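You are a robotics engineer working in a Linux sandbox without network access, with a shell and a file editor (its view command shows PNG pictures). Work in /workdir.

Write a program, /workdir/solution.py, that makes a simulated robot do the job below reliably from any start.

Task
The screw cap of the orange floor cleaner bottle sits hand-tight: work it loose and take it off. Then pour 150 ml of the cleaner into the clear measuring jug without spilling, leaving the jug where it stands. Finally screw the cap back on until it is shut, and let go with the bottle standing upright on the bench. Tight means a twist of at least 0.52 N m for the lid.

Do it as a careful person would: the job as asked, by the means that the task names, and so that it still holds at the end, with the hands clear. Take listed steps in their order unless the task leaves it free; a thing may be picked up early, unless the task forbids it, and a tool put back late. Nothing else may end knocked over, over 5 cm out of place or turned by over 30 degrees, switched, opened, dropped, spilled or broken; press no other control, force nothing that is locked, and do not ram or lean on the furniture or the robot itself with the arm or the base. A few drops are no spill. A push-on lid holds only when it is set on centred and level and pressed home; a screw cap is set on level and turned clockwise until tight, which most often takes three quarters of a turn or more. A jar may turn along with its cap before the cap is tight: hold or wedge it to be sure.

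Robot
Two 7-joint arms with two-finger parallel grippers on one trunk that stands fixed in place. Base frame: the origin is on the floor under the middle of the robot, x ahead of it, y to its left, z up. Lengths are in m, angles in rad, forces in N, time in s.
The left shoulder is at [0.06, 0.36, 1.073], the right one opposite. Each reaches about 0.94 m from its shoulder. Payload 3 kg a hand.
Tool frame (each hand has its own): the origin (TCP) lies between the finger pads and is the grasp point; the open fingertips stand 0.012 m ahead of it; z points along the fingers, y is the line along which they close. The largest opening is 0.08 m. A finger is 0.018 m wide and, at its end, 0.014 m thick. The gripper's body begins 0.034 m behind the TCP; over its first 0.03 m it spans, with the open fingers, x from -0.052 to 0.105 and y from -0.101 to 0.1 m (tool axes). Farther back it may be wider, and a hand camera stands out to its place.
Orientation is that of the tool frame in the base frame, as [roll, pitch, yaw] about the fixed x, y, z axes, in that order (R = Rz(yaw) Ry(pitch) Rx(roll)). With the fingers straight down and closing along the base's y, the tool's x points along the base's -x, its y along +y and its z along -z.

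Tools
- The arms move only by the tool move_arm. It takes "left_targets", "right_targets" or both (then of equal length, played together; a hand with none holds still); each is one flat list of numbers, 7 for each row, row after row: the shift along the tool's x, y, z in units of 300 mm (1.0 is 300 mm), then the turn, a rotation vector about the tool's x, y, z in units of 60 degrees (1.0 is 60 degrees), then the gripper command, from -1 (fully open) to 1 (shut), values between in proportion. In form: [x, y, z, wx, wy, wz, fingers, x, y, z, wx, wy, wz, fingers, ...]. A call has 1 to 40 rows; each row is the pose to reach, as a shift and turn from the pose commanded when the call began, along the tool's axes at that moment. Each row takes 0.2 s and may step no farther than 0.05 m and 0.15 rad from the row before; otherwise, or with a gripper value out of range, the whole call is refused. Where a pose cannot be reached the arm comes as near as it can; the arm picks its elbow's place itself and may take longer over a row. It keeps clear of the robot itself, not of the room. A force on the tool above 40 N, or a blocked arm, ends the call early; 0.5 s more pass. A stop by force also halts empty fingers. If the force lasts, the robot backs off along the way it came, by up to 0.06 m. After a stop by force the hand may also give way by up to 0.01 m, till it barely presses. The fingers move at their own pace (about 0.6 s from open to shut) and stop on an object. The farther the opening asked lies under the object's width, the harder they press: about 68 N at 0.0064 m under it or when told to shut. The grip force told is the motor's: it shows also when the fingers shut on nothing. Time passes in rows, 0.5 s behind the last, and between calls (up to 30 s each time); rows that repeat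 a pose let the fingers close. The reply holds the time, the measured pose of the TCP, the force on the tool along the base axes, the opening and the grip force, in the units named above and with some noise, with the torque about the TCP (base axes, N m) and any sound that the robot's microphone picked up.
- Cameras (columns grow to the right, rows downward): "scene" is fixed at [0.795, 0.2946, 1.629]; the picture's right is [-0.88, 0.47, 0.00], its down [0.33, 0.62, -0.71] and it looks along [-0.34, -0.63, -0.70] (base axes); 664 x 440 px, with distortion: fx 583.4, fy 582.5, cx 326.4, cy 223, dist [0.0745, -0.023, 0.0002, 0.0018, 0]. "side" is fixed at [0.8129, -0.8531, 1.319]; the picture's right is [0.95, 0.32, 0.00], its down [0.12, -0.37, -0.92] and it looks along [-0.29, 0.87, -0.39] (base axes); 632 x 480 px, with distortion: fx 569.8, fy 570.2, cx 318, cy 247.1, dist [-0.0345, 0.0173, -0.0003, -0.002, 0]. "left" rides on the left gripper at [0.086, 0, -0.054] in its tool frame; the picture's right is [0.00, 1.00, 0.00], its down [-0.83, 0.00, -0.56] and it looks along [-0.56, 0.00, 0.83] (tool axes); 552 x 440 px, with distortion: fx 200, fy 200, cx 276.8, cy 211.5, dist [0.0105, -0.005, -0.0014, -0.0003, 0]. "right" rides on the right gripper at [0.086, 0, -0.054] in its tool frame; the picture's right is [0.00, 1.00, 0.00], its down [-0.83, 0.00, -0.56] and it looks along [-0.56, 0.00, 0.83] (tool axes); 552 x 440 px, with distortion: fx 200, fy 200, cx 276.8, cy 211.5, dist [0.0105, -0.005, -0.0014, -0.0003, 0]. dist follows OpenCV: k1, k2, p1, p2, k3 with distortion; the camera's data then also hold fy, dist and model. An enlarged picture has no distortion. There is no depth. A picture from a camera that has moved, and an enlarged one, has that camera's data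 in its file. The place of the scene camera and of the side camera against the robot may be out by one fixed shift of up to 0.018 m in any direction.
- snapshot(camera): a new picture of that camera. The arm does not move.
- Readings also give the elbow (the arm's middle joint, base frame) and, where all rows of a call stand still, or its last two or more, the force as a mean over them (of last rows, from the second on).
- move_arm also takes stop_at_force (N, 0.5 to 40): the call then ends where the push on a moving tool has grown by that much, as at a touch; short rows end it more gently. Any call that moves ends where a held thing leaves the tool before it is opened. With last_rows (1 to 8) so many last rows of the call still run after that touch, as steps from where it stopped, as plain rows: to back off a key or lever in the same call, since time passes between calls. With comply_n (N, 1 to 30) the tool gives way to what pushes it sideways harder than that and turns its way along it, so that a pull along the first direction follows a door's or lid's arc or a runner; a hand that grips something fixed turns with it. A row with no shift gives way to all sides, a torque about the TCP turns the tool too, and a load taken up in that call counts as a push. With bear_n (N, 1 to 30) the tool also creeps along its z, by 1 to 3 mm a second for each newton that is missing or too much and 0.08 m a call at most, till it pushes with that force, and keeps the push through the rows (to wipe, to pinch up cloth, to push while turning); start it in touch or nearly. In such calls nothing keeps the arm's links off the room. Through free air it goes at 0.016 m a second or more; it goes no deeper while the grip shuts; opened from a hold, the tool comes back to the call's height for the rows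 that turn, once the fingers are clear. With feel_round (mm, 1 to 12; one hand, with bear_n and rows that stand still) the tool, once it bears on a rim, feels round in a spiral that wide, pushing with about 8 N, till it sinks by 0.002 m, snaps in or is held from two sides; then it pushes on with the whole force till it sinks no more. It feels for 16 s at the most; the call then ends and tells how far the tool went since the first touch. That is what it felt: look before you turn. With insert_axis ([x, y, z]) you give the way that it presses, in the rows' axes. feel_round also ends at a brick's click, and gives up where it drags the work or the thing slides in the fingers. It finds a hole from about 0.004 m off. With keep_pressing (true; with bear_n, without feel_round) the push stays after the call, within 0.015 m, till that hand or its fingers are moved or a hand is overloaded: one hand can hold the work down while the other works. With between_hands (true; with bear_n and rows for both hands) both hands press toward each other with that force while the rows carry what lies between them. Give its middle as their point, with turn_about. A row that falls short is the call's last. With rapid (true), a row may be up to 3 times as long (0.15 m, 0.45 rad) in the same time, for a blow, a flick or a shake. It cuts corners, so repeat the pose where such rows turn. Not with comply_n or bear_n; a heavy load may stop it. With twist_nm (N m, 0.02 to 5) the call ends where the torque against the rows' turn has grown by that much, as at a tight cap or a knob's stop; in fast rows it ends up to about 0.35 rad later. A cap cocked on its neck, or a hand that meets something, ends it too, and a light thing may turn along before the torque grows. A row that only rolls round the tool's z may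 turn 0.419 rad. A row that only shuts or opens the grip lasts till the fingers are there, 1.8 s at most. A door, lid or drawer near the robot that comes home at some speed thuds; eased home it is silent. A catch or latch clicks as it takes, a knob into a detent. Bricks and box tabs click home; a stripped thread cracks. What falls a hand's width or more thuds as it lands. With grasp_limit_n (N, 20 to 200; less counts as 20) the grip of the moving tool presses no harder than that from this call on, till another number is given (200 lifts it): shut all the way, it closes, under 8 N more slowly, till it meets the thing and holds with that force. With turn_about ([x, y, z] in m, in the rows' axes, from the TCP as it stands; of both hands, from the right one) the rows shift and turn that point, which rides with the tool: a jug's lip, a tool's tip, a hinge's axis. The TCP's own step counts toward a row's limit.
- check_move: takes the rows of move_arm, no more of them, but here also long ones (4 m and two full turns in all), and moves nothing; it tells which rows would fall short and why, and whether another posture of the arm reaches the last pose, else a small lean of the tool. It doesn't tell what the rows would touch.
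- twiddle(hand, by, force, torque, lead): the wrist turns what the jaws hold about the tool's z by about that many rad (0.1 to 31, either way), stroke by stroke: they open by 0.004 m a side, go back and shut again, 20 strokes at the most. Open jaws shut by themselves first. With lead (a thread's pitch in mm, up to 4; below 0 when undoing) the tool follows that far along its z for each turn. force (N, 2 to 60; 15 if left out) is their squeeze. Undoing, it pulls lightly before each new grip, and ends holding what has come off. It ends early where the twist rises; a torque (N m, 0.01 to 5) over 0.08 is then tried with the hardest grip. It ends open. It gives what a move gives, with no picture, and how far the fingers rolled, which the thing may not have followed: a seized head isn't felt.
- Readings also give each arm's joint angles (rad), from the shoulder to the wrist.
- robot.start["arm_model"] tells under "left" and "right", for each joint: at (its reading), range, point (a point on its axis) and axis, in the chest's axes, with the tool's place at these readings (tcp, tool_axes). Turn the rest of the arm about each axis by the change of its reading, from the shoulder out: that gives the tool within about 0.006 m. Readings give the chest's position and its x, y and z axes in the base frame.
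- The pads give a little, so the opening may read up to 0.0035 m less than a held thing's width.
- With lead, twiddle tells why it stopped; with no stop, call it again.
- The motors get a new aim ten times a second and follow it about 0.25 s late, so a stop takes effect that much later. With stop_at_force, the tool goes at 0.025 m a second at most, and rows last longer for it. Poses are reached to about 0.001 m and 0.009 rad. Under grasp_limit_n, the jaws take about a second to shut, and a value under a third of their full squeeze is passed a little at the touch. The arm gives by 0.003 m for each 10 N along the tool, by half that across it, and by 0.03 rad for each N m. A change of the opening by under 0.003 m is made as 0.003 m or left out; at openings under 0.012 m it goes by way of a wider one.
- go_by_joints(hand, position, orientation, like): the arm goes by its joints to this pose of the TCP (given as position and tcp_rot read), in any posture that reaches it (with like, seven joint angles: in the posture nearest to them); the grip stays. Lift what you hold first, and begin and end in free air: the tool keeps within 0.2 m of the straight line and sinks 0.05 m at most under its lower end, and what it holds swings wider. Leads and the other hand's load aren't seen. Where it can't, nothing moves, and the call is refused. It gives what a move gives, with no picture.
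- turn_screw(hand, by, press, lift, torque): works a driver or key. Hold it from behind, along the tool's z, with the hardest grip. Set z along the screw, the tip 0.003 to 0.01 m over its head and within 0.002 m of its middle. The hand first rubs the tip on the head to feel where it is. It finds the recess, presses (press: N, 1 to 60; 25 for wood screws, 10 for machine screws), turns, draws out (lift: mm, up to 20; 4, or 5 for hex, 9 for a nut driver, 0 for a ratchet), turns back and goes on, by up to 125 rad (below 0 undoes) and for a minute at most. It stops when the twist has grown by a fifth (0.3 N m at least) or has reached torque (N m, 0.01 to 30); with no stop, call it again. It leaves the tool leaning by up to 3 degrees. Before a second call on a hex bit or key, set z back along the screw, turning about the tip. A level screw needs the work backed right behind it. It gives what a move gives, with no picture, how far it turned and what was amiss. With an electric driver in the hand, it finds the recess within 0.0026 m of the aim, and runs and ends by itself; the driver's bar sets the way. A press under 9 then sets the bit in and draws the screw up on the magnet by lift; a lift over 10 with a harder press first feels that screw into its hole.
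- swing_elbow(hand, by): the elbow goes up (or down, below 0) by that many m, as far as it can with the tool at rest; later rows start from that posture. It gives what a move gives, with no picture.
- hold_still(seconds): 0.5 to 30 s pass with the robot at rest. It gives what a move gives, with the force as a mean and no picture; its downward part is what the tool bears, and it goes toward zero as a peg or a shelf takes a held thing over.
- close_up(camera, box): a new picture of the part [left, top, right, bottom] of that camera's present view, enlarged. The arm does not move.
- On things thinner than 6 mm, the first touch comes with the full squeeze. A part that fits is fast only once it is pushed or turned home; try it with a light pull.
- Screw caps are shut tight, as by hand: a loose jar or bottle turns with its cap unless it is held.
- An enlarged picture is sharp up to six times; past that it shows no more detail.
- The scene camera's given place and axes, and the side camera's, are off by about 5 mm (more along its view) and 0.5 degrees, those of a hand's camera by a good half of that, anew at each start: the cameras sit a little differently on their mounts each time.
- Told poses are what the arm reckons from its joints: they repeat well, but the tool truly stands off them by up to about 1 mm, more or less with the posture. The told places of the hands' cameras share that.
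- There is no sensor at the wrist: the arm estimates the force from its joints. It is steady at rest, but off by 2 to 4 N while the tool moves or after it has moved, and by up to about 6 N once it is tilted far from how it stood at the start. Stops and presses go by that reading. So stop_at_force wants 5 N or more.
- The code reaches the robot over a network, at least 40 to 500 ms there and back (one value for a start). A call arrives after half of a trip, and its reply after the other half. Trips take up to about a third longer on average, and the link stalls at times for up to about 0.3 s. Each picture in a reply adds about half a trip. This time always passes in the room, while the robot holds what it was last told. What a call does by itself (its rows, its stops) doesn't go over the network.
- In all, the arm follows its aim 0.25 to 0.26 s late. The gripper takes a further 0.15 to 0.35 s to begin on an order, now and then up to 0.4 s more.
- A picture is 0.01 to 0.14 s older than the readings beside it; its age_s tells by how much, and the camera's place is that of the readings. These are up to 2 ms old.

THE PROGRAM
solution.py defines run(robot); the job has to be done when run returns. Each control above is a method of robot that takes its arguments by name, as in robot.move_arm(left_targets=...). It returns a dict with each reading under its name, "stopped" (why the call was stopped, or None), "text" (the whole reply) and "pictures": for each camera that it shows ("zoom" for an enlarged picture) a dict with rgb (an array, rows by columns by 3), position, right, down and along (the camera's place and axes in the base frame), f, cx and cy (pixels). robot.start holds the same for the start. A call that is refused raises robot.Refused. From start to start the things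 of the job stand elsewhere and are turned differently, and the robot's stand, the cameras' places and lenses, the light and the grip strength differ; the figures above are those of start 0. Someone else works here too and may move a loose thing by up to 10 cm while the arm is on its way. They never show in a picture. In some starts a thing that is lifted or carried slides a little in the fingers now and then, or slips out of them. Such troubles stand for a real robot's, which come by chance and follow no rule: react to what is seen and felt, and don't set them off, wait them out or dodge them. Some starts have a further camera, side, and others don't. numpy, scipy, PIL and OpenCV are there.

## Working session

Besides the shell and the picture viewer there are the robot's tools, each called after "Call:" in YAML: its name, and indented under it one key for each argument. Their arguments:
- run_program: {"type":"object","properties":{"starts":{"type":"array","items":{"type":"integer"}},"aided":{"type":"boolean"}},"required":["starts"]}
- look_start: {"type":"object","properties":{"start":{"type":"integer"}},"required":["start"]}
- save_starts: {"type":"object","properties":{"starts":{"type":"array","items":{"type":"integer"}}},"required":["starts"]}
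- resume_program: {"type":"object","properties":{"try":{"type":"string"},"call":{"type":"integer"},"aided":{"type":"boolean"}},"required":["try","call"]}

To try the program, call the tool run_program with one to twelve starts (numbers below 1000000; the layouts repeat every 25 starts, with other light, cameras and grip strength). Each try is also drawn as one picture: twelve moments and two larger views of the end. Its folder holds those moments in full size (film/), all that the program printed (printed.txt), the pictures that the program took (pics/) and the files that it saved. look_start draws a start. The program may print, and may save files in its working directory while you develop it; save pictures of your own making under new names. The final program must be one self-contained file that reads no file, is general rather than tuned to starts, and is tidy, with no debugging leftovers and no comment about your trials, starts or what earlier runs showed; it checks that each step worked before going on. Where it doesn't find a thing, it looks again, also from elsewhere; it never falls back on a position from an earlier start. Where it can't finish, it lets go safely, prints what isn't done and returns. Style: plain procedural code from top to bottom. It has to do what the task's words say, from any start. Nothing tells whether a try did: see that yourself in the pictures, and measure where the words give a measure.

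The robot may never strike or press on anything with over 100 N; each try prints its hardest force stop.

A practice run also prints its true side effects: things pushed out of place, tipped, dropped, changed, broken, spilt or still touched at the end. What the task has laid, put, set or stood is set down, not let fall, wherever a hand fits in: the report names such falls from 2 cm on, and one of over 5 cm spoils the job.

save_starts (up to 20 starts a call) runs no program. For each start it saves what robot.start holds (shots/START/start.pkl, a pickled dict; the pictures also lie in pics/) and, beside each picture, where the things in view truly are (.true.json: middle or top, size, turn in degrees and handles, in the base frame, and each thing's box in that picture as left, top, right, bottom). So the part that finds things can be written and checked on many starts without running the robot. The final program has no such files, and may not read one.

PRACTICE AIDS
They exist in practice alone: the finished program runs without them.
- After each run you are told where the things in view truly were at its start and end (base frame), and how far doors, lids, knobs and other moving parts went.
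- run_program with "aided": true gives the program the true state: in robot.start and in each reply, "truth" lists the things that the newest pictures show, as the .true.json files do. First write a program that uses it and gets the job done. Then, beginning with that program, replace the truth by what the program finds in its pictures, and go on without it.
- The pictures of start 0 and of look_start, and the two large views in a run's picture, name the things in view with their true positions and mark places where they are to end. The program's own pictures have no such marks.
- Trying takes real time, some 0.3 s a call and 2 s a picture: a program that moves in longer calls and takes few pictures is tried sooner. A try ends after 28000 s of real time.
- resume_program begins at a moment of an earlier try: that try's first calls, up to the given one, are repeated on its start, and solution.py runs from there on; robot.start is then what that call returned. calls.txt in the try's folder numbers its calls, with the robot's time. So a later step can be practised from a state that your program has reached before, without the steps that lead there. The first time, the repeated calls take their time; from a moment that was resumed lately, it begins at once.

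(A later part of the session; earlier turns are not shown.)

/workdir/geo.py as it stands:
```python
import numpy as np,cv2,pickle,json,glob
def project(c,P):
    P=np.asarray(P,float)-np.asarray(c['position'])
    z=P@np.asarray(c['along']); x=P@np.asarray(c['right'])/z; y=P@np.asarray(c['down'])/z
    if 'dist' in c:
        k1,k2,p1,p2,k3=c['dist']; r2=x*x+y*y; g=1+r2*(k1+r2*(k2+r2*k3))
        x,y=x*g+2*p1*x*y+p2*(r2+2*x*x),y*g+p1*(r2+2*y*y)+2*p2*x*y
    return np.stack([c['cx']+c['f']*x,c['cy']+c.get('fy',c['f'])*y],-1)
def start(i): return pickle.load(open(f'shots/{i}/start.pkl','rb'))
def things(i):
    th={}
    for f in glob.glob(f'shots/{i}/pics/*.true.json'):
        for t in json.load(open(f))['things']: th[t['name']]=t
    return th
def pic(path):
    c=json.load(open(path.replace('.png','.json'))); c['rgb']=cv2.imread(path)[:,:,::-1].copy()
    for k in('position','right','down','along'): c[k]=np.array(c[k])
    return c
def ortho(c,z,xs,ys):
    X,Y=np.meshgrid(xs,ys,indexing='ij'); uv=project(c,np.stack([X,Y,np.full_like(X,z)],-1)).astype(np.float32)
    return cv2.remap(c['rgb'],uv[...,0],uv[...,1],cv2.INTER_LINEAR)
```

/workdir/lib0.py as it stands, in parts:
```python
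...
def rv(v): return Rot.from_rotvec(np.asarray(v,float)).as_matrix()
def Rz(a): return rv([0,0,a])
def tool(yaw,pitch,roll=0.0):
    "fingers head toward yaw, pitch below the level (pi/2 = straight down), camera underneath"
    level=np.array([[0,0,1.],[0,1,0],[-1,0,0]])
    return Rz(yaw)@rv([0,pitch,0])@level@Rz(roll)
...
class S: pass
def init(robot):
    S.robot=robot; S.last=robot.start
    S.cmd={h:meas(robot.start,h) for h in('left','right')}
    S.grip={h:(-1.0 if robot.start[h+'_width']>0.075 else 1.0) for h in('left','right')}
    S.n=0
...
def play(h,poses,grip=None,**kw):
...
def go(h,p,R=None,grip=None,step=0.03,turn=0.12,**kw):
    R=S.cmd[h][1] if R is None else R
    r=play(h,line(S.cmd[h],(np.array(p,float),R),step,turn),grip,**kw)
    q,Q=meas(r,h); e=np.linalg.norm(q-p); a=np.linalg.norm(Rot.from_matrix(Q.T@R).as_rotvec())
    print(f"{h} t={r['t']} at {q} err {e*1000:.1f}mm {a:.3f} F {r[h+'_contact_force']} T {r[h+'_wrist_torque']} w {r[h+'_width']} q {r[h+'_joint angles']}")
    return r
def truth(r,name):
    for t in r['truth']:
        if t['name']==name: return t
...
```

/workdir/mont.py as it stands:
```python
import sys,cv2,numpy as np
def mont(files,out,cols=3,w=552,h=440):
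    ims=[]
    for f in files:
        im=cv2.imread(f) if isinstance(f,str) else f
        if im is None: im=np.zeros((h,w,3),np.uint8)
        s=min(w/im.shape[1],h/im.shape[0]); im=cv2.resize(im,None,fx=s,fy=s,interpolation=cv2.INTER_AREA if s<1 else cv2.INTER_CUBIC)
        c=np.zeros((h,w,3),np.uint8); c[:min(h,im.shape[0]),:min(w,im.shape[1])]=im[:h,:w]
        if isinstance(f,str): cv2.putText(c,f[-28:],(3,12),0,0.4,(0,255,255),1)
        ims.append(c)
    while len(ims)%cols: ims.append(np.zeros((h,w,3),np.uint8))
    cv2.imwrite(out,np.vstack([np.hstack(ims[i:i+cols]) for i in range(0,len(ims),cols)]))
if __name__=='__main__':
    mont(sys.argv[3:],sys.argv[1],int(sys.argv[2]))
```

View /workdir/v/a.png

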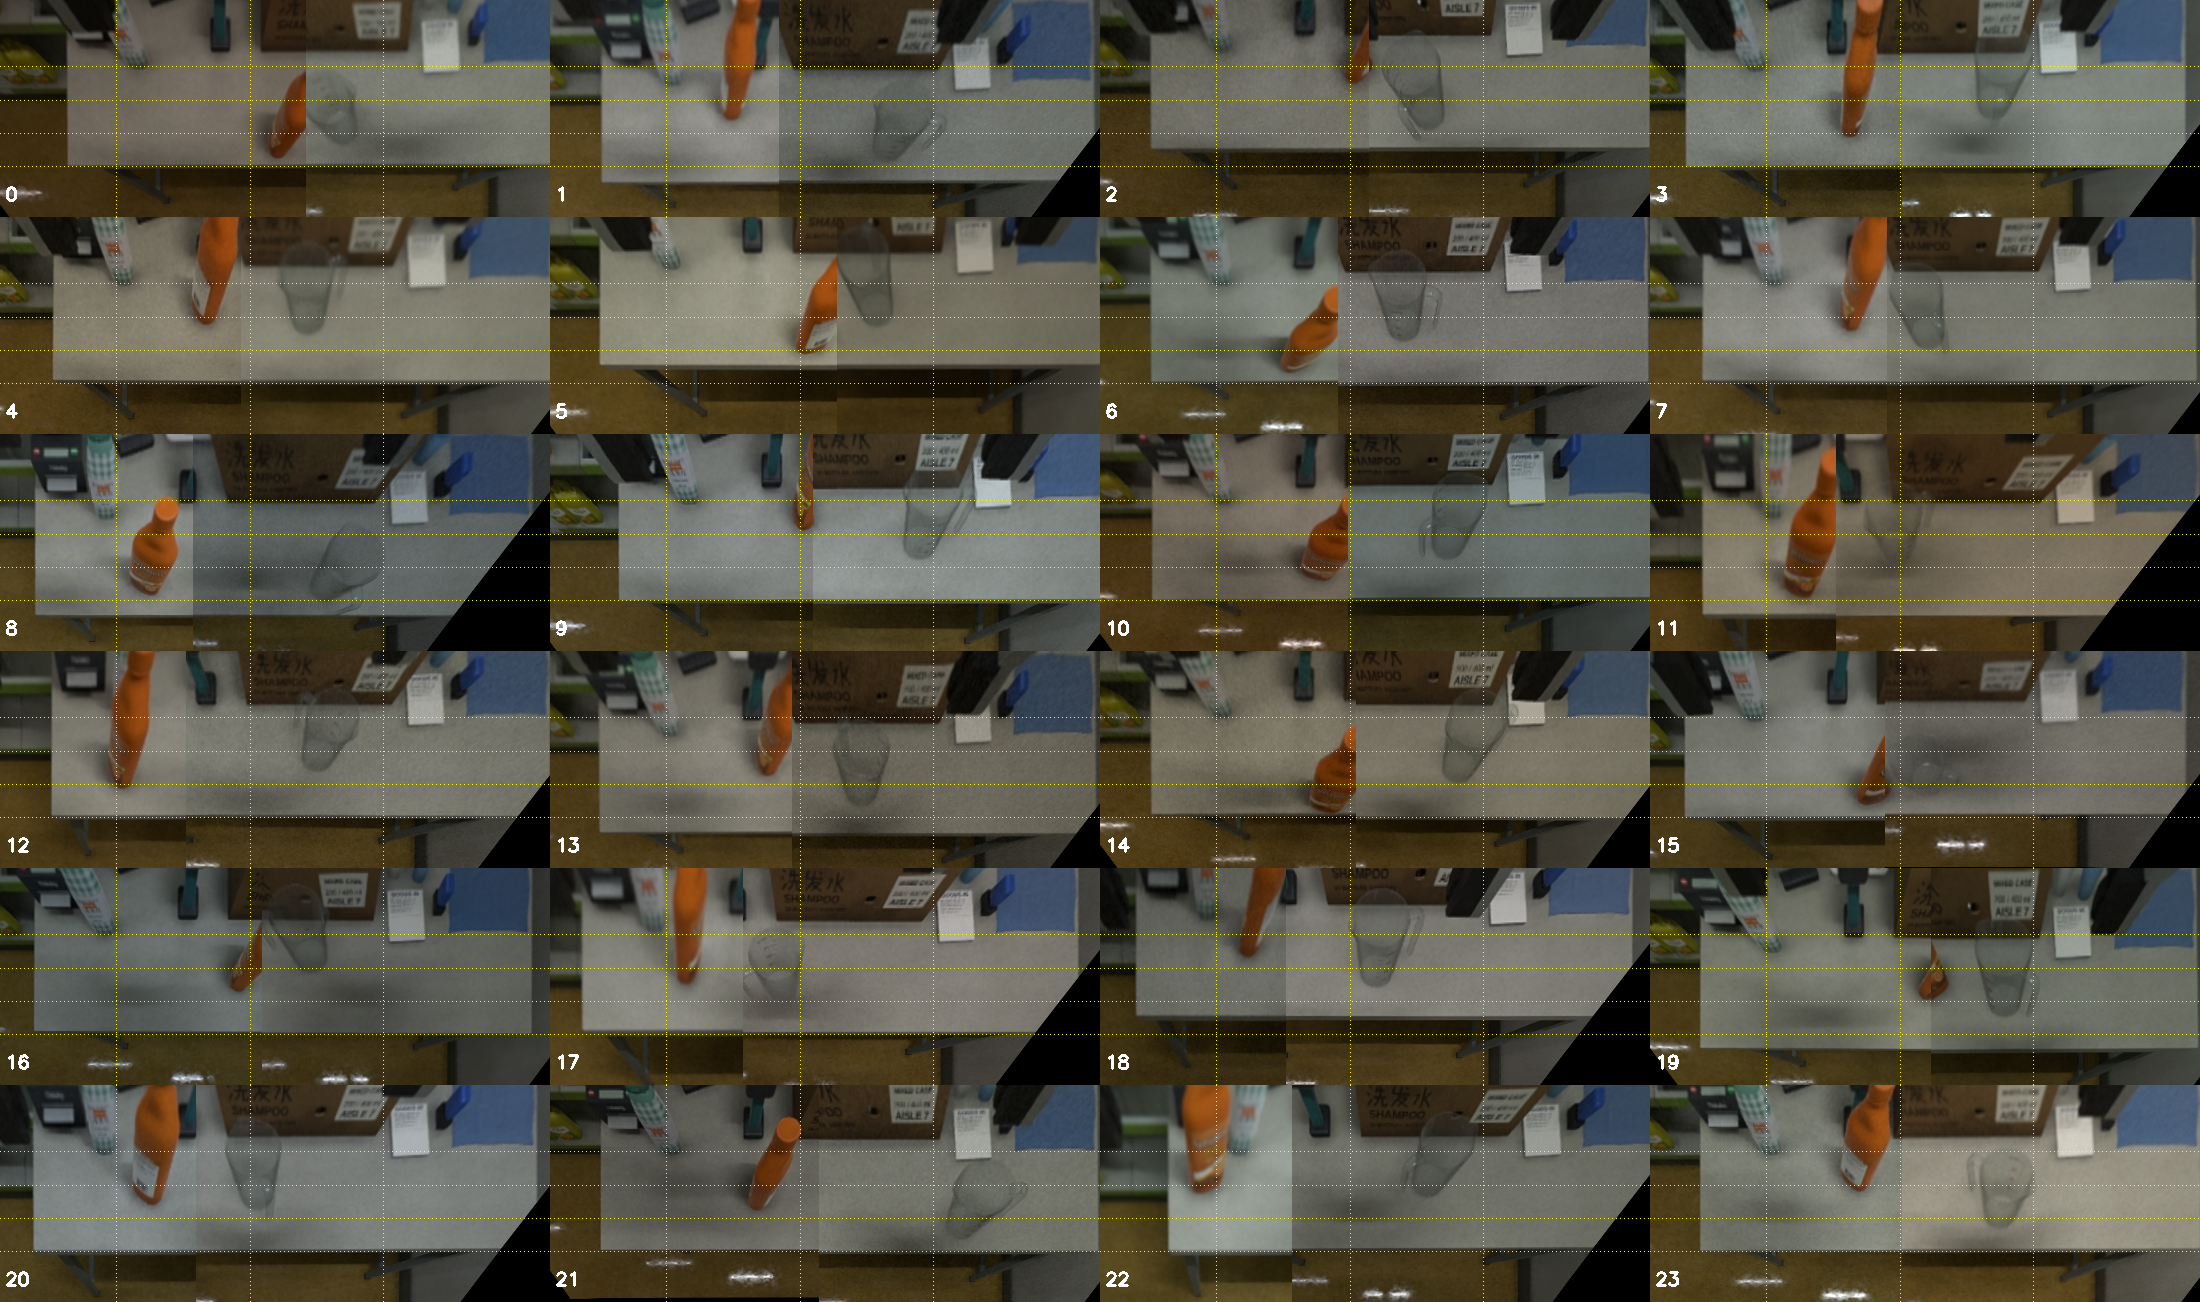

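```bash
cd /workdir; cat > kin.py <<'E'
import numpy as np,pickle
from lib0 import rv,Rz,tool,Rot
_s=pickle.load(open('/workdir/shots/0/start.pkl','rb')); M=_s['arm_model']; CH=np.array(_s['chest position'])
def rod(a,t):
    K=np.array([[0,-a[2],a[1]],[a[2],0,-a[0]],[-a[1],a[0],0]]); return np.eye(3)+np.sin(t)*K+(1-np.cos(t))*K@K
def fk(h,q):
    m=M[h]; R=np.eye(3); t=CH.copy(); P=[];A=[]
    for i in range(7):
        a=np.array(m['axis'][i]); a/=np.linalg.norm(a); p=np.array(m['point'][i])
        P.append(R@p+t); A.append(R@a); Q=rod(a,q[i]-m['at'][i]); t=t+R@(p-Q@p); R=R@Q
    return R@np.array(m['tcp'])+t,R@np.array(m['tool_axes']).T,np.array(P),np.array(A)
def jac(h,q):
    p,R,P,A=fk(h,q); return p,R,np.vstack([np.cross(A,p-P).T,A.T])
def ik(h,p,R,q,it=60,null=0.0):
    lo,hi=np.array(M[h]['range']).T; q=np.array(q,float)
    for k in range(it):
        a,B,J=jac(h,q); e=np.r_[p-a,Rot.from_matrix(R@B.T).as_rotvec()]
        if np.linalg.norm(e)<1e-4 and (not null or k>it-10): break
        Ji=J.T@np.linalg.inv(J@J.T+1e-4*np.eye(6)); d=Ji@e
        if null and k<it-10:
            u=(q-(lo+hi)/2)/((hi-lo)/2); d+=(np.eye(7)-Ji@J)@(-null*u**5)
        d*=min(1,0.4/np.abs(d).max()); q=np.clip(q+d,lo,hi)
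    return q,np.linalg.norm(e)
def margin(h,q):
    lo,hi=np.array(M[h]['range']).T; return np.minimum(q-lo,hi-q).min()
def sols(h,p,R,n=12,seed=0):
    rng=np.random.default_rng(seed); lo,hi=np.array(M[h]['range']).T; out=[]
    for k in range(n):
        q0=np.array(M[h]['at'])+(rng.normal(size=7)*[.5,.4,.5,.4,1.5,.7,1.5] if k else 0)
        q,e=ik(h,p,R,np.clip(q0,lo,hi),null=0.3)
        if e<2e-3 and not any(np.abs(q-o).max()<0.4 for o in out): out.append(q)
    return out
E
python3 - <<'E'
from kin import *
np.set_printoptions(precision=2,suppress=True,linewidth=200)
print(fk('right',[-0.033, -0.019, 0.047, 2.382, -2.028, 0.009, 2.04])[0])
for yaw in(0,30,60,90):
  for pitch in(0,20,40):
    for roll in (0,180):
      R=tool(np.radians(yaw),np.radians(pitch),np.radians(roll)); p=np.array([0.69,0.08,0.89])
      for q in sols('right',p,R,8)[:2]:
        _,_,P,A=fk('right',q); print(yaw,pitch,roll,q,'m %.2f'%margin('right',q),'sv %.3f'%np.linalg.svd(jac('right',q)[2])[1][-1],'elb',P[3],'wr',P[4])
E
```

```text
[ 0.58 -0.28  1.  ]
0 0 180 [ 1.09  0.88 -0.4   1.65 -2.1   0.94 -0.35] m 0.77 sv 0.166 elb [ 0.22 -0.12  1.22] wr [0.48 0.05 0.97]
0 20 0 [-0.15  1.19  1.1   1.74 -2.56  1.27  2.  ] m 0.07 sv 0.173 elb [ 0.38 -0.33  1.15] wr [0.51 0.   1.  ]
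0 20 0 [-1.51 -1.52  1.98  1.71  0.78 -0.09  0.77] m 0.21 sv 0.134 elb [ 0.12 -0.04  1.06] wr [0.47 0.02 0.9 ]
0 20 180 [ 1.35  1.43 -0.93  1.06  2.49 -0.44  1.92] m 0.14 sv 0.066 elb [ 0.19 -0.06  1.07] wr [0.49 0.16 0.93]
0 20 180 [-1.78 -1.44  2.18  1.05  2.56 -0.43  1.88] m 0.15 sv 0.067 elb [ 0.19 -0.06  1.07] wr [0.49 0.16 0.94]
0 40 0 [ 0.66  0.73 -0.04  1.6  -1.47  0.45  1.92] m 0.16 sv 0.139 elb [ 0.28 -0.19  1.25] wr [ 0.55 -0.    1.05]
0 40 0 [ 0.14  0.85  0.65  1.61 -1.82  0.78  1.89] m 0.19 sv 0.162 elb [ 0.33 -0.27  1.23] wr [ 0.55 -0.    1.04]
0 40 180 [ 0.69  0.74 -0.08  1.6  -1.45  0.43 -1.23] m 0.99 sv 0.137 elb [ 0.27 -0.19  1.25] wr [ 0.55 -0.    1.05]
30 0 0 [-0.47  1.68  1.32  1.74  2.76  0.8   1.89] m 0.05 sv 0.171 elb [ 0.37 -0.43  1.02] wr [ 0.55 -0.1   0.92]
30 0 180 [-0.38  1.4   1.16  1.76  2.85  0.89 -1.  ] m 0.01 sv 0.174 elb [ 0.38 -0.41  1.09] wr [ 0.55 -0.09  0.94]
30 0 180 [ 1.45  1.11 -0.92  1.74 -2.76  0.8   0.56] m 0.10 sv 0.167 elb [ 0.16 -0.07  1.17] wr [0.49 0.02 0.96]
30 40 0 [ 0.79  0.79 -0.21  1.8  -0.01 -0.31  0.2 ] m 0.27 sv 0.169 elb [ 0.27 -0.17  1.24] wr [ 0.51 -0.04  0.96]
30 40 0 [-0.23  1.1   0.99  1.63 -2.14  0.5   1.44] m 0.63 sv 0.144 elb [ 0.37 -0.36  1.18] wr [ 0.59 -0.08  1.01]
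30 40 180 [ 0.28  0.97  0.68  1.53  1.14 -0.53  1.73] m 0.05 sv 0.064 elb [ 0.33 -0.23  1.2 ] wr [0.5  0.07 1.01]
30 40 180 [-1.79 -1.02  2.35  1.56  2.02  0.22  1.81] m 0.26 sv 0.097 elb [ 0.18 -0.08  1.19] wr [0.5  0.07 1.01]
60 0 0 [ 0.26  0.82  0.29  1.72  2.41  0.95 -2.9 ] m 0.46 sv 0.172 elb [ 0.33 -0.27  1.23] wr [ 0.57 -0.09  0.98]
60 0 180 [-0.19  1.06  0.85  1.66  2.19  0.66 -0.03] m 0.66 sv 0.157 elb [ 0.37 -0.36  1.18] wr [ 0.59 -0.1   0.98]
60 20 0 [ 0.48  0.74  0.1   1.65  2.26  0.57 -2.59] m 0.61 sv 0.155 elb [ 0.3  -0.23  1.25] wr [ 0.57 -0.04  1.03]
60 20 0 [-0.39  1.62  1.23  1.43 -2.29  0.    0.72] m 0.11 sv 0.085 elb [ 0.38 -0.41  1.03] wr [ 0.63 -0.14  0.9 ]
60 20 180 [0.11 0.84 0.56 1.6  2.18 0.38 0.34] m 0.68 sv 0.130 elb [ 0.33 -0.28  1.23] wr [ 0.58 -0.05  1.04]
60 20 180 [-0.01  1.13  0.56  1.6  -0.96 -0.55 -3.08] m 0.03 sv 0.088 elb [ 0.38 -0.32  1.14] wr [ 0.58 -0.12  0.88]
60 40 0 [ 0.25  0.8   0.5   1.61  1.33  0.08 -1.87] m 0.65 sv 0.081 elb [ 0.32 -0.25  1.24] wr [ 0.55 -0.    1.04]
60 40 0 [ 0.42  1.02 -0.05  1.14 -1.91 -0.55  1.54] m 0.02 sv 0.048 elb [ 0.35 -0.24  1.17] wr [ 0.69 -0.1   1.02]
60 40 180 [0.46 0.75 0.24 1.6  1.52 0.21 1.22] m 0.78 sv 0.099 elb [ 0.3  -0.22  1.25] wr [0.55 0.   1.05]
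60 40 180 [-1.78 -1.04  2.15  1.66  2.09  0.83  1.43] m 0.65 sv 0.165 elb [ 0.19 -0.09  1.19] wr [ 0.54 -0.01  1.03]
90 0 0 [ 0.22  0.96  0.22  1.47  1.73  1.21 -2.48] m 0.77 sv 0.150 elb [ 0.35 -0.28  1.19] wr [ 0.64 -0.13  0.96]
90 0 0 [ 2.74 -1.49 -1.92  1.53  0.69  0.58 -2.24] m 0.12 sv 0.145 elb [ 0.38 -0.41  1.07] wr [ 0.62 -0.13  0.94]
90 0 180 [0.05 1.01 0.47 1.47 1.56 1.08 0.66] m 0.72 sv 0.147 elb [ 0.36 -0.31  1.18] wr [ 0.64 -0.13  0.96]
90 20 0 [ 0.29  0.85  0.21  1.51  1.49  0.92 -2.27] m 0.88 sv 0.151 elb [ 0.33 -0.26  1.22] wr [ 0.62 -0.1   1.01]
90 20 0 [ 2.73 -1.44 -1.91  1.61  0.05  0.39 -1.63] m 0.13 sv 0.153 elb [ 0.38 -0.41  1.09] wr [ 0.6  -0.11  0.97]
90 20 180 [0.17 0.88 0.37 1.51 1.38 0.84 0.88] m 0.85 sv 0.148 elb [ 0.34 -0.28  1.22] wr [ 0.62 -0.1   1.01]
90 40 0 [ 0.31  0.8   0.26  1.51  1.04  0.69 -1.9 ] m 0.93 sv 0.143 elb [ 0.32 -0.25  1.24] wr [ 0.61 -0.06  1.04]
90 40 0 [ 2.76 -1.42 -1.91  1.55 -0.68  0.54 -0.95] m 0.10 sv 0.148 elb [ 0.38 -0.41  1.09] wr [ 0.62 -0.11  0.98]
90 40 180 [0.43 0.79 0.1  1.5  1.16 0.75 1.21] m 0.87 sv 0.146 elb [ 0.31 -0.23  1.24] wr [ 0.61 -0.06  1.05]
90 40 180 [-1.94 -1.14  2.07  1.5   1.96  1.36  1.2 ] m 0.58 sv 0.151 elb [ 0.24 -0.1   1.17] wr [ 0.61 -0.06  1.05]
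```

```bash
cd /workdir; python3 - <<'E'
from geo import *
from mont import mont
def elev(c,xy,half=0.07,z0=0.75,z1=1.03,res=0.0004):
    d=np.array([*xy,0])-c['position']; d[2]=0; d/=np.linalg.norm(d); s=np.array([d[1],-d[0],0])
    U,Z=np.meshgrid(np.arange(-half,half,res),np.arange(z1,z0,-res))
    P=np.array([*xy,0])+U[...,None]*s+Z[...,None]*np.array([0,0,1])
    uv=project(c,P).astype(np.float32); im=cv2.remap(c['rgb'],uv[...,0],uv[...,1],cv2.INTER_CUBIC)[:,:,::-1]
    im=np.clip(im*1.7,0,255).astype(np.uint8).copy()
    for z in np.arange(0.76,z1,0.02):
        im[int((z1-z)/res),::6]=(0,255,255); cv2.putText(im,'%.0f'%((z-0.76)*1000),(0,int((z1-z)/res)),0,0.4,(0,255,255),1)
    for u in np.arange(-0.06,0.061,0.02): im[::6,int((u+half)/res)]=(0,255,255)
    return im,np.degrees(np.arctan2(d[1],d[0]))
ims=[]
for c,xy in[(pic('runs/003_start10/pics/013_zoom.png'),(0.697,0.105)),(pic('shots/1/pics/000_side.png'),(0.789,0.212)),(pic('shots/3/pics/000_side.png'),(0.74,0.146)),(pic('shots/21/pics/000_side.png'),(0.693,-0.5)),(pic('runs/003_start10/pics/009_right.png'),(0.763,-0.276))]:
    im,a=elev(c,xy); print(a,c['position']); ims.append(im)
cv2.imwrite('v/a.png',np.hstack(ims))
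E
```

```text
-0.13351189436166658 [0.3966 0.1057 1.0079]
-89.73843850190218 [0.7851 1.0663 1.3731]
-37.79573022230951 [0.2089 0.5579 1.1673]
20.51143581895025 [ 0.0031 -0.7581  1.2082]
0.06130073928444305 [ 0.4826 -0.2763  0.9774]
```

View /workdir/v/a.png

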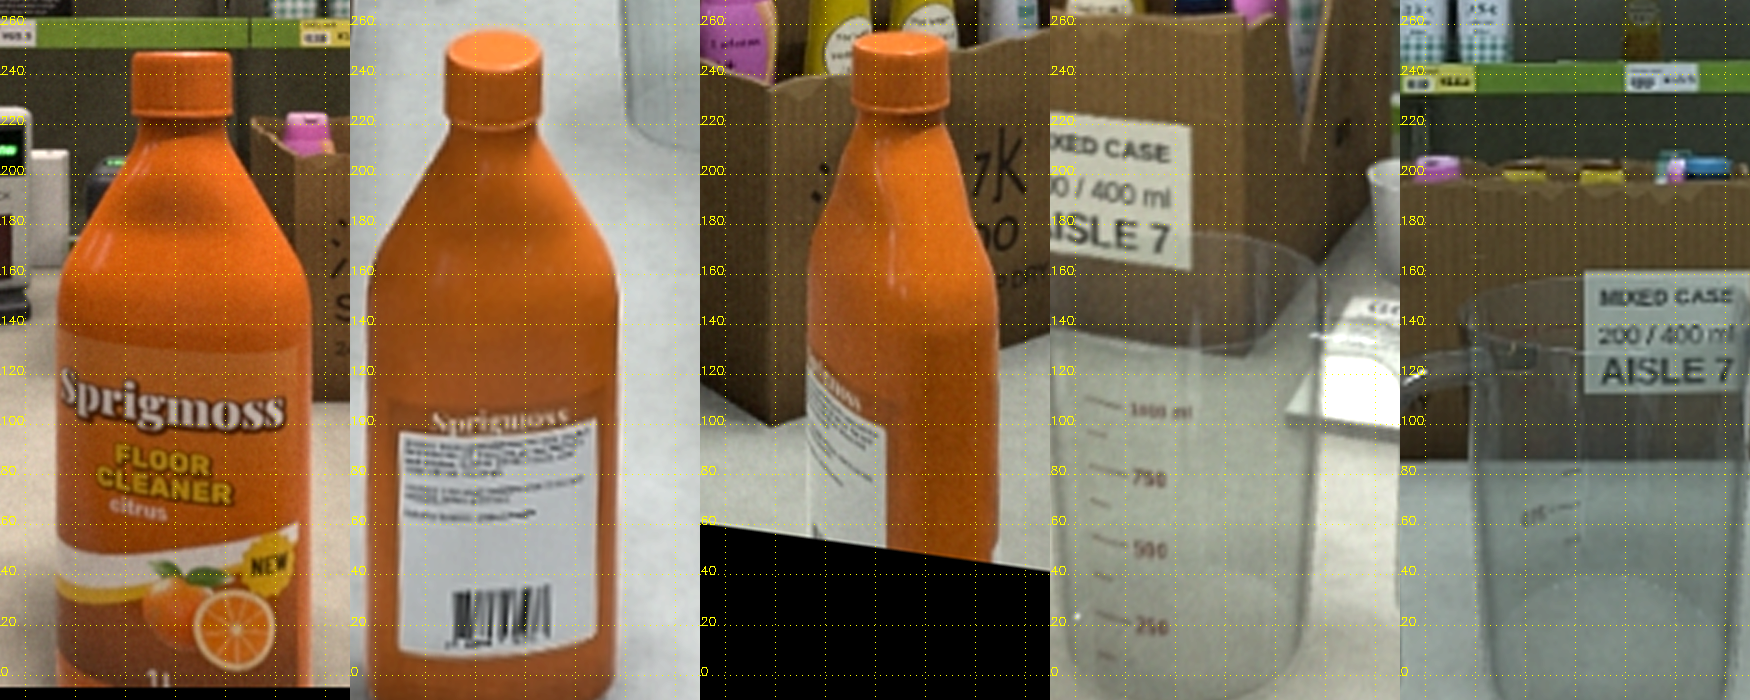

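```bash
cd /workdir; cat > e2.py <<'E'
def brief(r,h):
    print('   ',r['t'],r['stopped'],{k[len(h)+1:]:v for k,v in r.items() if k.startswith(h) and 'elbow' not in k},[ (k,v) for k,v in r.items() if not k.startswith(('left','right','chest','truth','text','pictures','t','stopped'))])
    for t in r.get('truth',[]):
        if t['name'] in('lid','floor cleaner bottle'): print('      ',{k:v for k,v in t.items() if k not in('size','box')})
def run(robot):
    init(robot)
    t=truth(robot.start,'floor cleaner bottle'); b=np.array(t['centre']); j=np.array(truth(robot.start,'measuring jug')['centre'])
    yaw=np.radians(t['yaw']%180); d=np.array([np.cos(yaw),np.sin(yaw),0]); R=tool(yaw,np.radians(8))
    g=np.array([b[0],b[1],0.89])-0.023*d
    go('left',[0.55,0.35,1.2],tool(0,np.pi/2))
    go('right',g-0.08*d+[0,0,0.18],tool(yaw,1.0))
    go('right',g-0.08*d+[0,0,0.1],R)
    go('right',g-0.07*d,R)
    robot.snapshot(camera='right')
    r=go('right',g,R,step=0.01,stop_at_force=8)
    r=play('right',[S.cmd['right']],1.0); brief(r,'right')
    robot.snapshot(camera='right')
    go('left',[b[0],b[1],1.1],tool(0,np.pi/2))
    robot.snapshot(camera='left')
    go('left',[b[0],b[1],1.001],grip=-0.4,step=0.02)
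    r=robot.snapshot(camera='left'); brief(r,'left')
    r=play('left',[S.cmd['left']],1.0); brief(r,'left')
    for k in range(6):
        p,R0=S.cmd['left']
        r=play('left',[(p,R0@Rz(-0.1*i)) for i in range(1,3)]); brief(r,'left'); print('     R',r['right_wrist_torque'],r['right_contact_force'])
    r=robot.snapshot(camera='left'); brief(r,'left')
    r=robot.twiddle(hand='left',by=-12,force=30,lead=-3); print(r['text']); brief(r,'left')
    r=robot.snapshot(camera='left'); brief(r,'left')
E
cat lib0.py e2.py > solution.py
```

```text
(no output)
```

Call:
run_program:
  starts: [10]
  aided: true

```text
start 10: the program crashed; ended at 18 s after 12 calls; force stops 0; side effects: floor cleaner is still touched; picture: runs/004_start10/film.png
truly, at the start (base frame, m): floor cleaner bottle middle [0.697, 0.105, 0.884], turned -105.0 degrees; measuring jug middle [0.763, -0.276, 0.832], turned 123.0 degrees; lid middle [0.697, 0.105, 0.999], turned -105.0 degrees; returned shampoo flip lid middle [0.915, 0.385, 0.945], turned to -0.0 degrees (shut 0.0, open 150.0)
truly, at the end (base frame, m): floor cleaner bottle middle [0.697, 0.105, 0.884], turned -105.0 degrees; measuring jug middle [0.763, -0.276, 0.832], turned 123.0 degrees; lid middle [0.697, 0.105, 1.0], turned -105.0 degrees; hand scanner middle [0.99, 0.14, 0.844], turned 90.0 degrees; returned shampoo flip lid middle [0.915, 0.385, 0.945], turned to -0.0 degrees (shut 0.0, open 150.0); returned shampoo bottle middle [0.915, 0.385, 0.85], turned -90.0 degrees; shampoo bottle middle [1.053, -0.03, 0.784], turned -90.0 degrees; shampoo bottle middle [1.061, -0.111, 0.784], turned -87.0 degrees
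truly, parts that move: returned shampoo flip lid turns from 0 (shut) to 150 (open) degrees: -0 at the start, -0 to -0 on the way, -0 at the end; scanner trigger slides from 0 (shut) to 5 (open) mm: -0 at the start, -0 to -0 on the way, -0 at the end
left t=1.6 at [0.5502 0.35   1.2004] err 0.4mm 0.002 F [0.0, 0.1, -1.2] T [-0.09, -0.06, -0.06] w 0.0799 q [0.03, -0.227, -0.009, 1.99, 0.0, 1.379, 0.019]
right t=4.5 at [0.6698 0.0059 1.0708] err 1.0mm 0.006 F [-2.4, -0.3, -3.1] T [0.19, -0.36, -0.2] w 0.0799 q [0.258, 0.342, 0.246, 1.756, 0.511, 0.723, -1.173]
right t=6.7 at [0.6704 0.0056 0.9903] err 0.3mm 0.004 F [-3.1, -1.7, -3.5] T [0.6, -0.18, -0.33] w 0.0799 q [-0.175, 0.581, 0.623, 1.894, 1.785, 0.824, -2.532]
right t=8.1 at [0.6729 0.0151 0.8897] err 0.3mm 0.005 F [-1.5, -1.2, -3.5] T [0.6, -0.01, -0.15] w 0.0799 q [-0.112, 0.81, 0.565, 1.798, 1.798, 0.833, -2.69]
right t=11.6 at [0.6904 0.0828 0.8893] err 1.0mm 0.003 F [-1.2, -2.3, -2.3] T [0.37, -0.1, 0.01] w 0.0799 q [0.023, 0.916, 0.571, 1.604, 1.81, 0.735, -2.649]
    13.4 None {'position': [0.6907, 0.0826, 0.8894], 'tcp_rot': [3.129, 1.433, -1.843], 'contact_force': [-1.0, -2.3, -2.4], 'mean force': [-1.13, -2.24, -2.45], 'wrist_torque': [0.39, -0.07, -0.05], 'width': 0.0588, 'grasp_force': 63.0, 'joint angles': [0.023, 0.916, 0.571, 1.604, 1.81, 0.735, -2.648], "joints allow a turn about the tool's z of": [4.712, -1.047]} []
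       {'name': 'floor cleaner bottle', 'centre': [0.697, 0.105, 0.884], 'yaw': -105.0, 'tilt': 0, 'foot_top_z': [0.76, 1.008]}
       {'name': 'lid', 'centre': [0.697, 0.105, 1.0], 'yaw': -105.0, 'tilt': 0, 'foot_top_z': [0.987, 1.012]}
left t=16.3 at [0.697  0.1049 1.1004] err 0.4mm 0.003 F [-0.8, 0.8, -0.1] T [-0.18, -0.07, -0.01] w 0.0799 q [0.251, 0.433, 0.168, 1.401, -0.073, 1.316, 0.421]
left t=18.0 at [0.6975 0.1046 1.0013] err 0.7mm 0.003 F [1.1, 1.6, -0.8] T [-0.34, 0.16, -0.04] w 0.0561 q [0.251, 0.49, 0.159, 1.567, -0.084, 1.091, 0.429]
Traceback (most recent call last):
  File "solution.py", line 65, in run
    r=robot.snapshot(camera='left'); brief(r,'left')
                                     ~~~~~^^^^^^^^^^
  File "solution.py", line 46, in brief
    print('   ',r['t'],r['stopped'],{k[len(h)+1:]:v for k,v in r.items() if k.startswith(h) and 'elbow' not in k},[ (k,v) for k,v in r.items() if not k.startswith(('left','right','chest','truth','text','pictures','t','stopped'))])
                ~^^^^^
KeyError: 't'
```

```bash
cd /workdir; sed -i "s/print('   ',r\['t'\],r\['stopped'\]/print('   ',r.get('t'),r['stopped']/" e2.py
cat >> lib0.py <<'E'
import builtins
def print(*a):
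    with open('log.txt','a') as f: builtins.print(*a,file=f)
E
cat lib0.py e2.py > solution.py
```

```text
(no output)
```

Call:
run_program:
  starts: [10]
  aided: true

```text
start 10: the program ran to its end; ended at 59 s after 22 calls; force stops 0; side effects: floor cleaner is still touched; floor cleaner/cap is still touched; picture: runs/005_start10/film.png
truly, at the start (base frame, m): floor cleaner bottle middle [0.697, 0.105, 0.884], turned -105.0 degrees; measuring jug middle [0.763, -0.276, 0.832], turned 123.0 degrees; lid middle [0.697, 0.105, 0.999], turned -105.0 degrees; returned shampoo flip lid middle [0.915, 0.385, 0.945], turned to -0.0 degrees (shut 0.0, open 150.0)
truly, at the end (base frame, m): floor cleaner bottle middle [0.697, 0.105, 0.884], turned -105.0 degrees; measuring jug middle [0.763, -0.276, 0.832], turned 123.0 degrees; lid middle [0.697, 0.105, 1.009], turned -25.0 degrees; hand scanner middle [0.99, 0.14, 0.844], turned 90.0 degrees; returned shampoo flip lid middle [0.915, 0.385, 0.945], turned to -0.0 degrees (shut 0.0, open 150.0); returned shampoo bottle middle [0.915, 0.385, 0.85], turned -90.0 degrees; shampoo bottle middle [1.053, -0.03, 0.784], turned -90.0 degrees; shampoo bottle middle [1.061, -0.111, 0.784], turned -87.0 degrees
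truly, parts that move: returned shampoo flip lid turns from 0 (shut) to 150 (open) degrees: -0 at the start, -0 to -0 on the way, -0 at the end; scanner trigger slides from 0 (shut) to 5 (open) mm: -0 at the start, -0 to -0 on the way, -0 at the end
```

```bash
cd /workdir; d=$(ls -d runs/* | tail -1); echo $d; tail -n +11 $d/log.txt | cut -c1-420; cat $d/calls.txt | tail -4
```

```text
runs/005_start10
    None None {} []
       {'name': 'floor cleaner bottle', 'centre': [0.697, 0.105, 0.884], 'yaw': -105.0, 'tilt': 0, 'foot_top_z': [0.76, 1.008]}
       {'name': 'lid', 'centre': [0.697, 0.105, 1.0], 'yaw': -105.0, 'tilt': 0, 'foot_top_z': [0.987, 1.012]}
    19.7 None {'position': [0.6973, 0.1049, 1.0015], 'tcp_rot': [-3.142, -0.002, 3.14], 'contact_force': [0.8, 1.5, -0.1], 'mean force': [0.84, 1.41, -0.19], 'wrist_torque': [-0.28, 0.16, -0.08], 'width': 0.0381, 'grasp_force': 63.0, 'joint angles': [0.25, 0.49, 0.159, 1.569, -0.084, 1.091, 0.428], "joints allow a turn about the tool's z of": [4.363, -1.745]} []
       {'name': 'floor cleaner bottle', 'centre': [0.697, 0.105, 0.884], 'yaw': -105.0, 'tilt': 0, 'foot_top_z': [0.76, 1.008]}
       {'name': 'lid', 'centre': [0.697, 0.105, 1.0], 'yaw': -105.0, 'tilt': 0, 'foot_top_z': [0.987, 1.012]}
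    20.7 None {'position': [0.697, 0.1049, 1.0016], 'tcp_rot': [3.14, -0.005, -2.967], 'contact_force': [-2.8, 2.3, 0.3], 'wrist_torque': [-0.2, -0.08, -0.95], 'width': 0.0381, 'grasp_force': 63.2, 'joint angles': [0.272, 0.49, 0.133, 1.566, -0.068, 1.098, 0.593], "joints allow a turn about the tool's z of": [4.538, -1.571]} []
       {'name': 'floor cleaner bottle', 'centre': [0.696, 0.105, 0.884], 'yaw': -104.0, 'tilt': 0, 'foot_top_z': [0.76, 1.008]}
       {'name': 'lid', 'centre': [0.697, 0.105, 1.0], 'yaw': -95.0, 'tilt': 0, 'foot_top_z': [0.988, 1.012]}
     R [0.39, 0.03, 0.71] [0.8, -1.3, -1.9]
    21.7 None {'position': [0.6972, 0.105, 1.0017], 'tcp_rot': [3.138, -0.005, -2.752], 'contact_force': [0.1, 1.3, 3.7], 'wrist_torque': [-0.05, 0.1, -0.29], 'width': 0.0381, 'grasp_force': 63.5, 'joint angles': [0.298, 0.489, 0.099, 1.564, -0.051, 1.096, 0.799], "joints allow a turn about the tool's z of": [4.712, -1.396]} []
       {'name': 'floor cleaner bottle', 'centre': [0.697, 0.105, 0.884], 'yaw': -104.0, 'tilt': 0, 'foot_top_z': [0.76, 1.008]}
       {'name': 'lid', 'centre': [0.697, 0.105, 1.0], 'yaw': -82.0, 'tilt': 0, 'foot_top_z': [0.988, 1.012]}
     R [0.51, -0.18, 0.12] [-2.4, 0.3, -4.7]
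    22.6 None {'position': [0.6973, 0.1052, 1.0018], 'tcp_rot': [3.14, -0.003, -2.545], 'contact_force': [1.2, 1.2, 5.2], 'wrist_torque': [-0.14, 0.07, 0.0], 'width': 0.0381, 'grasp_force': 63.2, 'joint angles': [0.325, 0.487, 0.068, 1.567, -0.033, 1.093, 0.997], "joints allow a turn about the tool's z of": [5.061, -1.222]} []
       {'name': 'floor cleaner bottle', 'centre': [0.697, 0.105, 0.884], 'yaw': -105.0, 'tilt': 0, 'foot_top_z': [0.76, 1.008]}
       {'name': 'lid', 'centre': [0.697, 0.105, 1.0], 'yaw': -70.0, 'tilt': 0, 'foot_top_z': [0.988, 1.012]}
     R [0.56, -0.18, -0.12] [-3.0, 0.6, -4.6]
    23.6 None {'position': [0.6974, 0.1052, 1.0019], 'tcp_rot': [3.14, -0.003, -2.342], 'contact_force': [-1.2, 0.9, 3.7], 'wrist_torque': [-0.06, 0.04, -0.17], 'width': 0.0381, 'grasp_force': 63.2, 'joint angles': [0.349, 0.485, 0.037, 1.567, -0.017, 1.093, 1.19], "joints allow a turn about the tool's z of": [5.236, -0.873]} []
       {'name': 'floor cleaner bottle', 'centre': [0.697, 0.105, 0.884], 'yaw': -105.0, 'tilt': 0, 'foot_top_z': [0.76, 1.008]}
       {'name': 'lid', 'centre': [0.697, 0.105, 1.0], 'yaw': -59.0, 'tilt': 0, 'foot_top_z': [0.988, 1.012]}
     R [0.53, -0.17, -0.11] [-1.6, 0.6, -4.5]
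    24.6 None {'position': [0.6973, 0.1054, 1.002], 'tcp_rot': [3.14, -0.002, -2.138], 'contact_force': [-0.4, 1.4, 3.5], 'wrist_torque': [-0.18, -0.03, -0.03], 'width': 0.0381, 'grasp_force': 63.4, 'joint angles': [0.375, 0.485, 0.005, 1.569, -0.002, 1.091, 1.384], "joints allow a turn about the tool's z of": [5.411, -0.698]} []
       {'name': 'floor cleaner bottle', 'centre': [0.697, 0.105, 0.884], 'yaw': -105.0, 'tilt': 0, 'foot_top_z': [0.76, 1.008]}
       {'name': 'lid', 'centre': [0.697, 0.105, 1.0], 'yaw': -47.0, 'tilt': 0, 'foot_top_z': [0.988, 1.012]}
     R [0.52, -0.2, -0.11] [-1.0, 0.1, -4.6]
    25.6 None {'position': [0.6969, 0.1055, 1.0022], 'tcp_rot': [3.14, -0.002, -1.943], 'contact_force': [-0.5, 1.8, 3.6], 'wrist_torque': [-0.18, -0.1, -0.04], 'width': 0.0381, 'grasp_force': 62.9, 'joint angles': [0.4, 0.483, -0.024, 1.569, 0.014, 1.091, 1.571], "joints allow a turn about the tool's z of": [5.585, -0.524]} []
       {'name': 'floor cleaner bottle', 'centre': [0.697, 0.105, 0.884], 'yaw': -105.0, 'tilt': 0, 'foot_top_z': [0.76, 1.008]}
       {'name': 'lid', 'centre': [0.697, 0.105, 1.0], 'yaw': -36.0, 'tilt': 0, 'foot_top_z': [0.988, 1.012]}
     R [0.52, -0.2, -0.14] [-0.9, 0.0, -4.6]
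    None None {} []
       {'name': 'floor cleaner bottle', 'centre': [0.697, 0.105, 0.884], 'yaw': -105.0, 'tilt': 0, 'foot_top_z': [0.76, 1.008]}
       {'name': 'lid', 'centre': [0.697, 0.105, 1.0], 'yaw': -36.0, 'tilt': 0, 'foot_top_z': [0.988, 1.012]}
t: 59.1
left_position: [0.6964, 0.1049, 1.0109]
left_tcp_rot: [3.131, -0.007, -1.774]
left_contact_force: [0.1, 1.3, -0.4]
left_wrist_torque: [-0.3, 0.1, -0.05]
left_width: 0.0384
left_grasp_force: 31.2
left_joint angles: [0.442, 0.48, -0.077, 1.552, 0.049, 1.121, 1.721]
left_elbow: [0.261, 0.2719, 1.315]
right_position: [0.6907, 0.0832, 0.89]
right_tcp_rot: [-3.14, 1.433, -1.829]
right_contact_force: [-1.8, -1.0, -4.6]
right_wrist_torque: [0.77, -0.08, -0.19]
right_width: 0.0588
right_grasp_force: 62.4
right_joint angles: [0.024, 0.916, 0.571, 1.602, 1.813, 0.733, -2.651]
right_elbow: [0.3521, -0.3081, 1.2112]
chest position: [0.0001, 0.0, 1.073]
chest axes: [[1.0, 0.0, 0.0], [0.0, 1.0, 0.0], [0.0, 0.0, 1.0]]
fingers rolled: -6.458
strokes: 3
stopped: it has come off its thread and is still held
    59.1 it has come off its thread and is still held {'position': [0.6964, 0.1049, 1.0109], 'tcp_rot': [3.131, -0.007, -1.774], 'contact_force': [0.1, 1.3, -0.4], 'wrist_torque': [-0.3, 0.1, -0.05], 'width': 0.0384, 'grasp_force': 31.2, 'joint angles': [0.442, 0.48, -0.077, 1.552, 0.049, 1.121, 1.721]} [('fingers rolled', -6.458), ('strokes', 3)]
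       {'name': 'floor cleaner bottle', 'centre': [0.697, 0.105, 0.884], 'yaw': -105.0, 'tilt': 0, 'foot_top_z': [0.76, 1.008]}
       {'name': 'lid', 'centre': [0.697, 0.105, 1.009], 'yaw': -25.0, 'tilt': 0, 'foot_top_z': [0.997, 1.021]}
    None None {} []
       {'name': 'floor cleaner bottle', 'centre': [0.697, 0.105, 0.884], 'yaw': -105.0, 'tilt': 0, 'foot_top_z': [0.76, 1.008]}
       {'name': 'lid', 'centre': [0.697, 0.105, 1.009], 'yaw': -25.0, 'tilt': 0, 'foot_top_z': [0.997, 1.021]}
19 25.6 s move_arm
20 25.6 s snapshot
21 59.1 s twiddle
22 59.2 s snapshot
```

```bash
cd /workdir; cat >> lib0.py <<'E'
def project(c,P):
    P=np.asarray(P,float)-np.asarray(c['position'])
    z=P@np.asarray(c['along']); x=P@np.asarray(c['right'])/z; y=P@np.asarray(c['down'])/z
    if 'dist' in c:
        k1,k2,p1,p2,k3=c['dist']; r2=x*x+y*y; g=1+r2*(k1+r2*(k2+r2*k3))
        x,y=x*g+2*p1*x*y+p2*(r2+2*x*x),y*g+p1*(r2+2*y*y)+2*p2*x*y
    return np.stack([c['cx']+c['f']*x,c['cy']+c.get('fy',c['f'])*y],-1)
def zoom(cam,c,P,half):
    u,v=project(c,P); z=(np.asarray(P)-c['position'])@c['along']; w=c['f']*half/z
    H,W=c['rgb'].shape[:2]
    return S.robot.close_up(camera=cam,box=[int(max(0,u-w*W/H)),int(max(0,v-w)),int(min(W,u+w*W/H)),int(min(H,v+w))])
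def brief(r,h):
    print('   ',r.get('t'),r['stopped'],{k[len(h)+1:]:v for k,v in r.items() if k.startswith(h) and 'elbow' not in k and 'allow' not in k},[ (k,v) for k,v in r.items() if not k.startswith(('left','right','chest','truth','text','pictures','t','stopped'))])
def told(r,names=('lid','floor cleaner bottle')):
    for t in r.get('truth',[]):
        if t['name'] in names: print('      ',{k:v for k,v in t.items() if k not in('size','box')})
E
cat > e3.py <<'E'
def run(robot):
    r=robot.hold_still(seconds=1); robot.start.update(r); init(robot); S.grip['left']=1.0
    b=np.array([0.697,0.105,0.76]); j=np.array([0.763,-0.276,0.76])
    p,R=S.cmd['left']; go('left',p+[0,0,0.05],step=0.01)
    c=robot.snapshot(camera='left')['pictures']['left']; zoom('left',c,b+[0,0,0.26],0.05)
    go('left',[0.66,0.3,1.12],tool(-1.2,1.2))
    pr,Rr=S.cmd['right']; yaw=np.radians(75); side=np.array([np.sin(yaw),-np.cos(yaw),0]); ax=np.array([np.cos(yaw),np.sin(yaw),0])
    lip=Rr.T@(b+[0,0,0.248]+0.017*side-pr)
    r=robot.hold_still(seconds=2); brief(r,'right')
    go('right',pr+[0,0,0.05],step=0.01); r=robot.hold_still(seconds=2); brief(r,'right'); told(r)
    def at(tilt,L):
        R=rv(ax*np.radians(tilt))@Rr; return L-R@lip,R
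    L=j+[0,0,0.145+0.06]-0.02*side
    go('right',pr+[0,0,0.18])
    go('right',*at(0,L+[0,0,0.22]-0.05*side))
    go('right',*at(40,L+[0,0,0.08]-0.03*side),turn=0.06)
    go('left',[0.74,-0.02,0.95],tool(-1.5,1.05))
    c=robot.snapshot(camera='left')['pictures']['left']
    for tilt in range(52,90,3):
        h=np.interp(tilt,[50,65,85],[0.02,0,-0.02])
        go('right',*at(tilt,L+[0,0,h]),turn=0.03,step=0.015)
        r=robot.hold_still(seconds=1); brief(r,'right')
        r=zoom('left',c,j+[0,0,0.1],0.13); told(r,('measuring jug','floor cleaner bottle'))
        if tilt>=79: break
    print(r['truth'])
E
cat lib0.py e3.py > solution.py
```

```text
(no output)
```

Call:
resume_program:
  try: "005_start10"
  call: 21
  aided: true

```text
start 10: the program ran to its end; ended at 113 s after 44 calls; force stops 0; side effects: floor cleaner tipped; floor cleaner is still touched; floor cleaner/cap is still touched; picture: runs/006_start10/film.png
truly, at the start (base frame, m): floor cleaner bottle middle [0.697, 0.105, 0.884], turned -105.0 degrees; measuring jug middle [0.763, -0.276, 0.832], turned 123.0 degrees; lid middle [0.697, 0.105, 0.999], turned -105.0 degrees; returned shampoo flip lid middle [0.915, 0.385, 0.945], turned to -0.0 degrees (shut 0.0, open 150.0)
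truly, at the end (base frame, m): floor cleaner bottle middle [0.622, -0.238, 0.944], turned -105.0 degrees; measuring jug middle [0.763, -0.276, 0.832], turned 123.0 degrees; lid middle [0.74, -0.021, 0.948], turned 172.0 degrees; hand scanner middle [0.99, 0.14, 0.844], turned 90.0 degrees; shampoo bottle middle [1.053, -0.03, 0.784], turned -90.0 degrees; shampoo bottle middle [1.061, -0.111, 0.784], turned -87.0 degrees; shampoo bottle middle [1.06, -0.2, 0.788], turned -91.0 degrees; blue shampoo flip lid middle [1.01, -0.373, 0.95], turned to -0.0 degrees (shut 0.0, open 150.0); shampoo bottle middle [1.01, -0.372, 0.855], turned 5.0 degrees; shampoo carton middle [1.1, -0.202, 0.854], turned -90.0 degrees; pink shampoo flip lid middle [1.145, -0.03, 0.784], turned to 0.0 degrees (shut 0.0, open 150.0); returned shampoo flip lid middle [0.915, 0.385, 0.945], turned to -0.0 degrees (shut 0.0, open 150.0); shampoo bottle middle [1.06, -0.286, 0.788], turned -90.0 degrees
truly, parts that move: returned shampoo flip lid turns from 0 (shut) to 150 (open) degrees: -0 at the start, -0 to -0 on the way, -0 at the end; blue shampoo flip lid turns from 0 (shut) to 150 (open) degrees: -0 at the start, -0 to -0 on the way, -0 at the end; pink shampoo flip lid turns from 0 (shut) to 150 (open) degrees: 0 at the start, 0 to 0 on the way, 0 at the end; check scale tare button slides from 0 (shut) to 2 (open) mm: -0 at the start, -0 to -0 on the way, -0 at the end
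```

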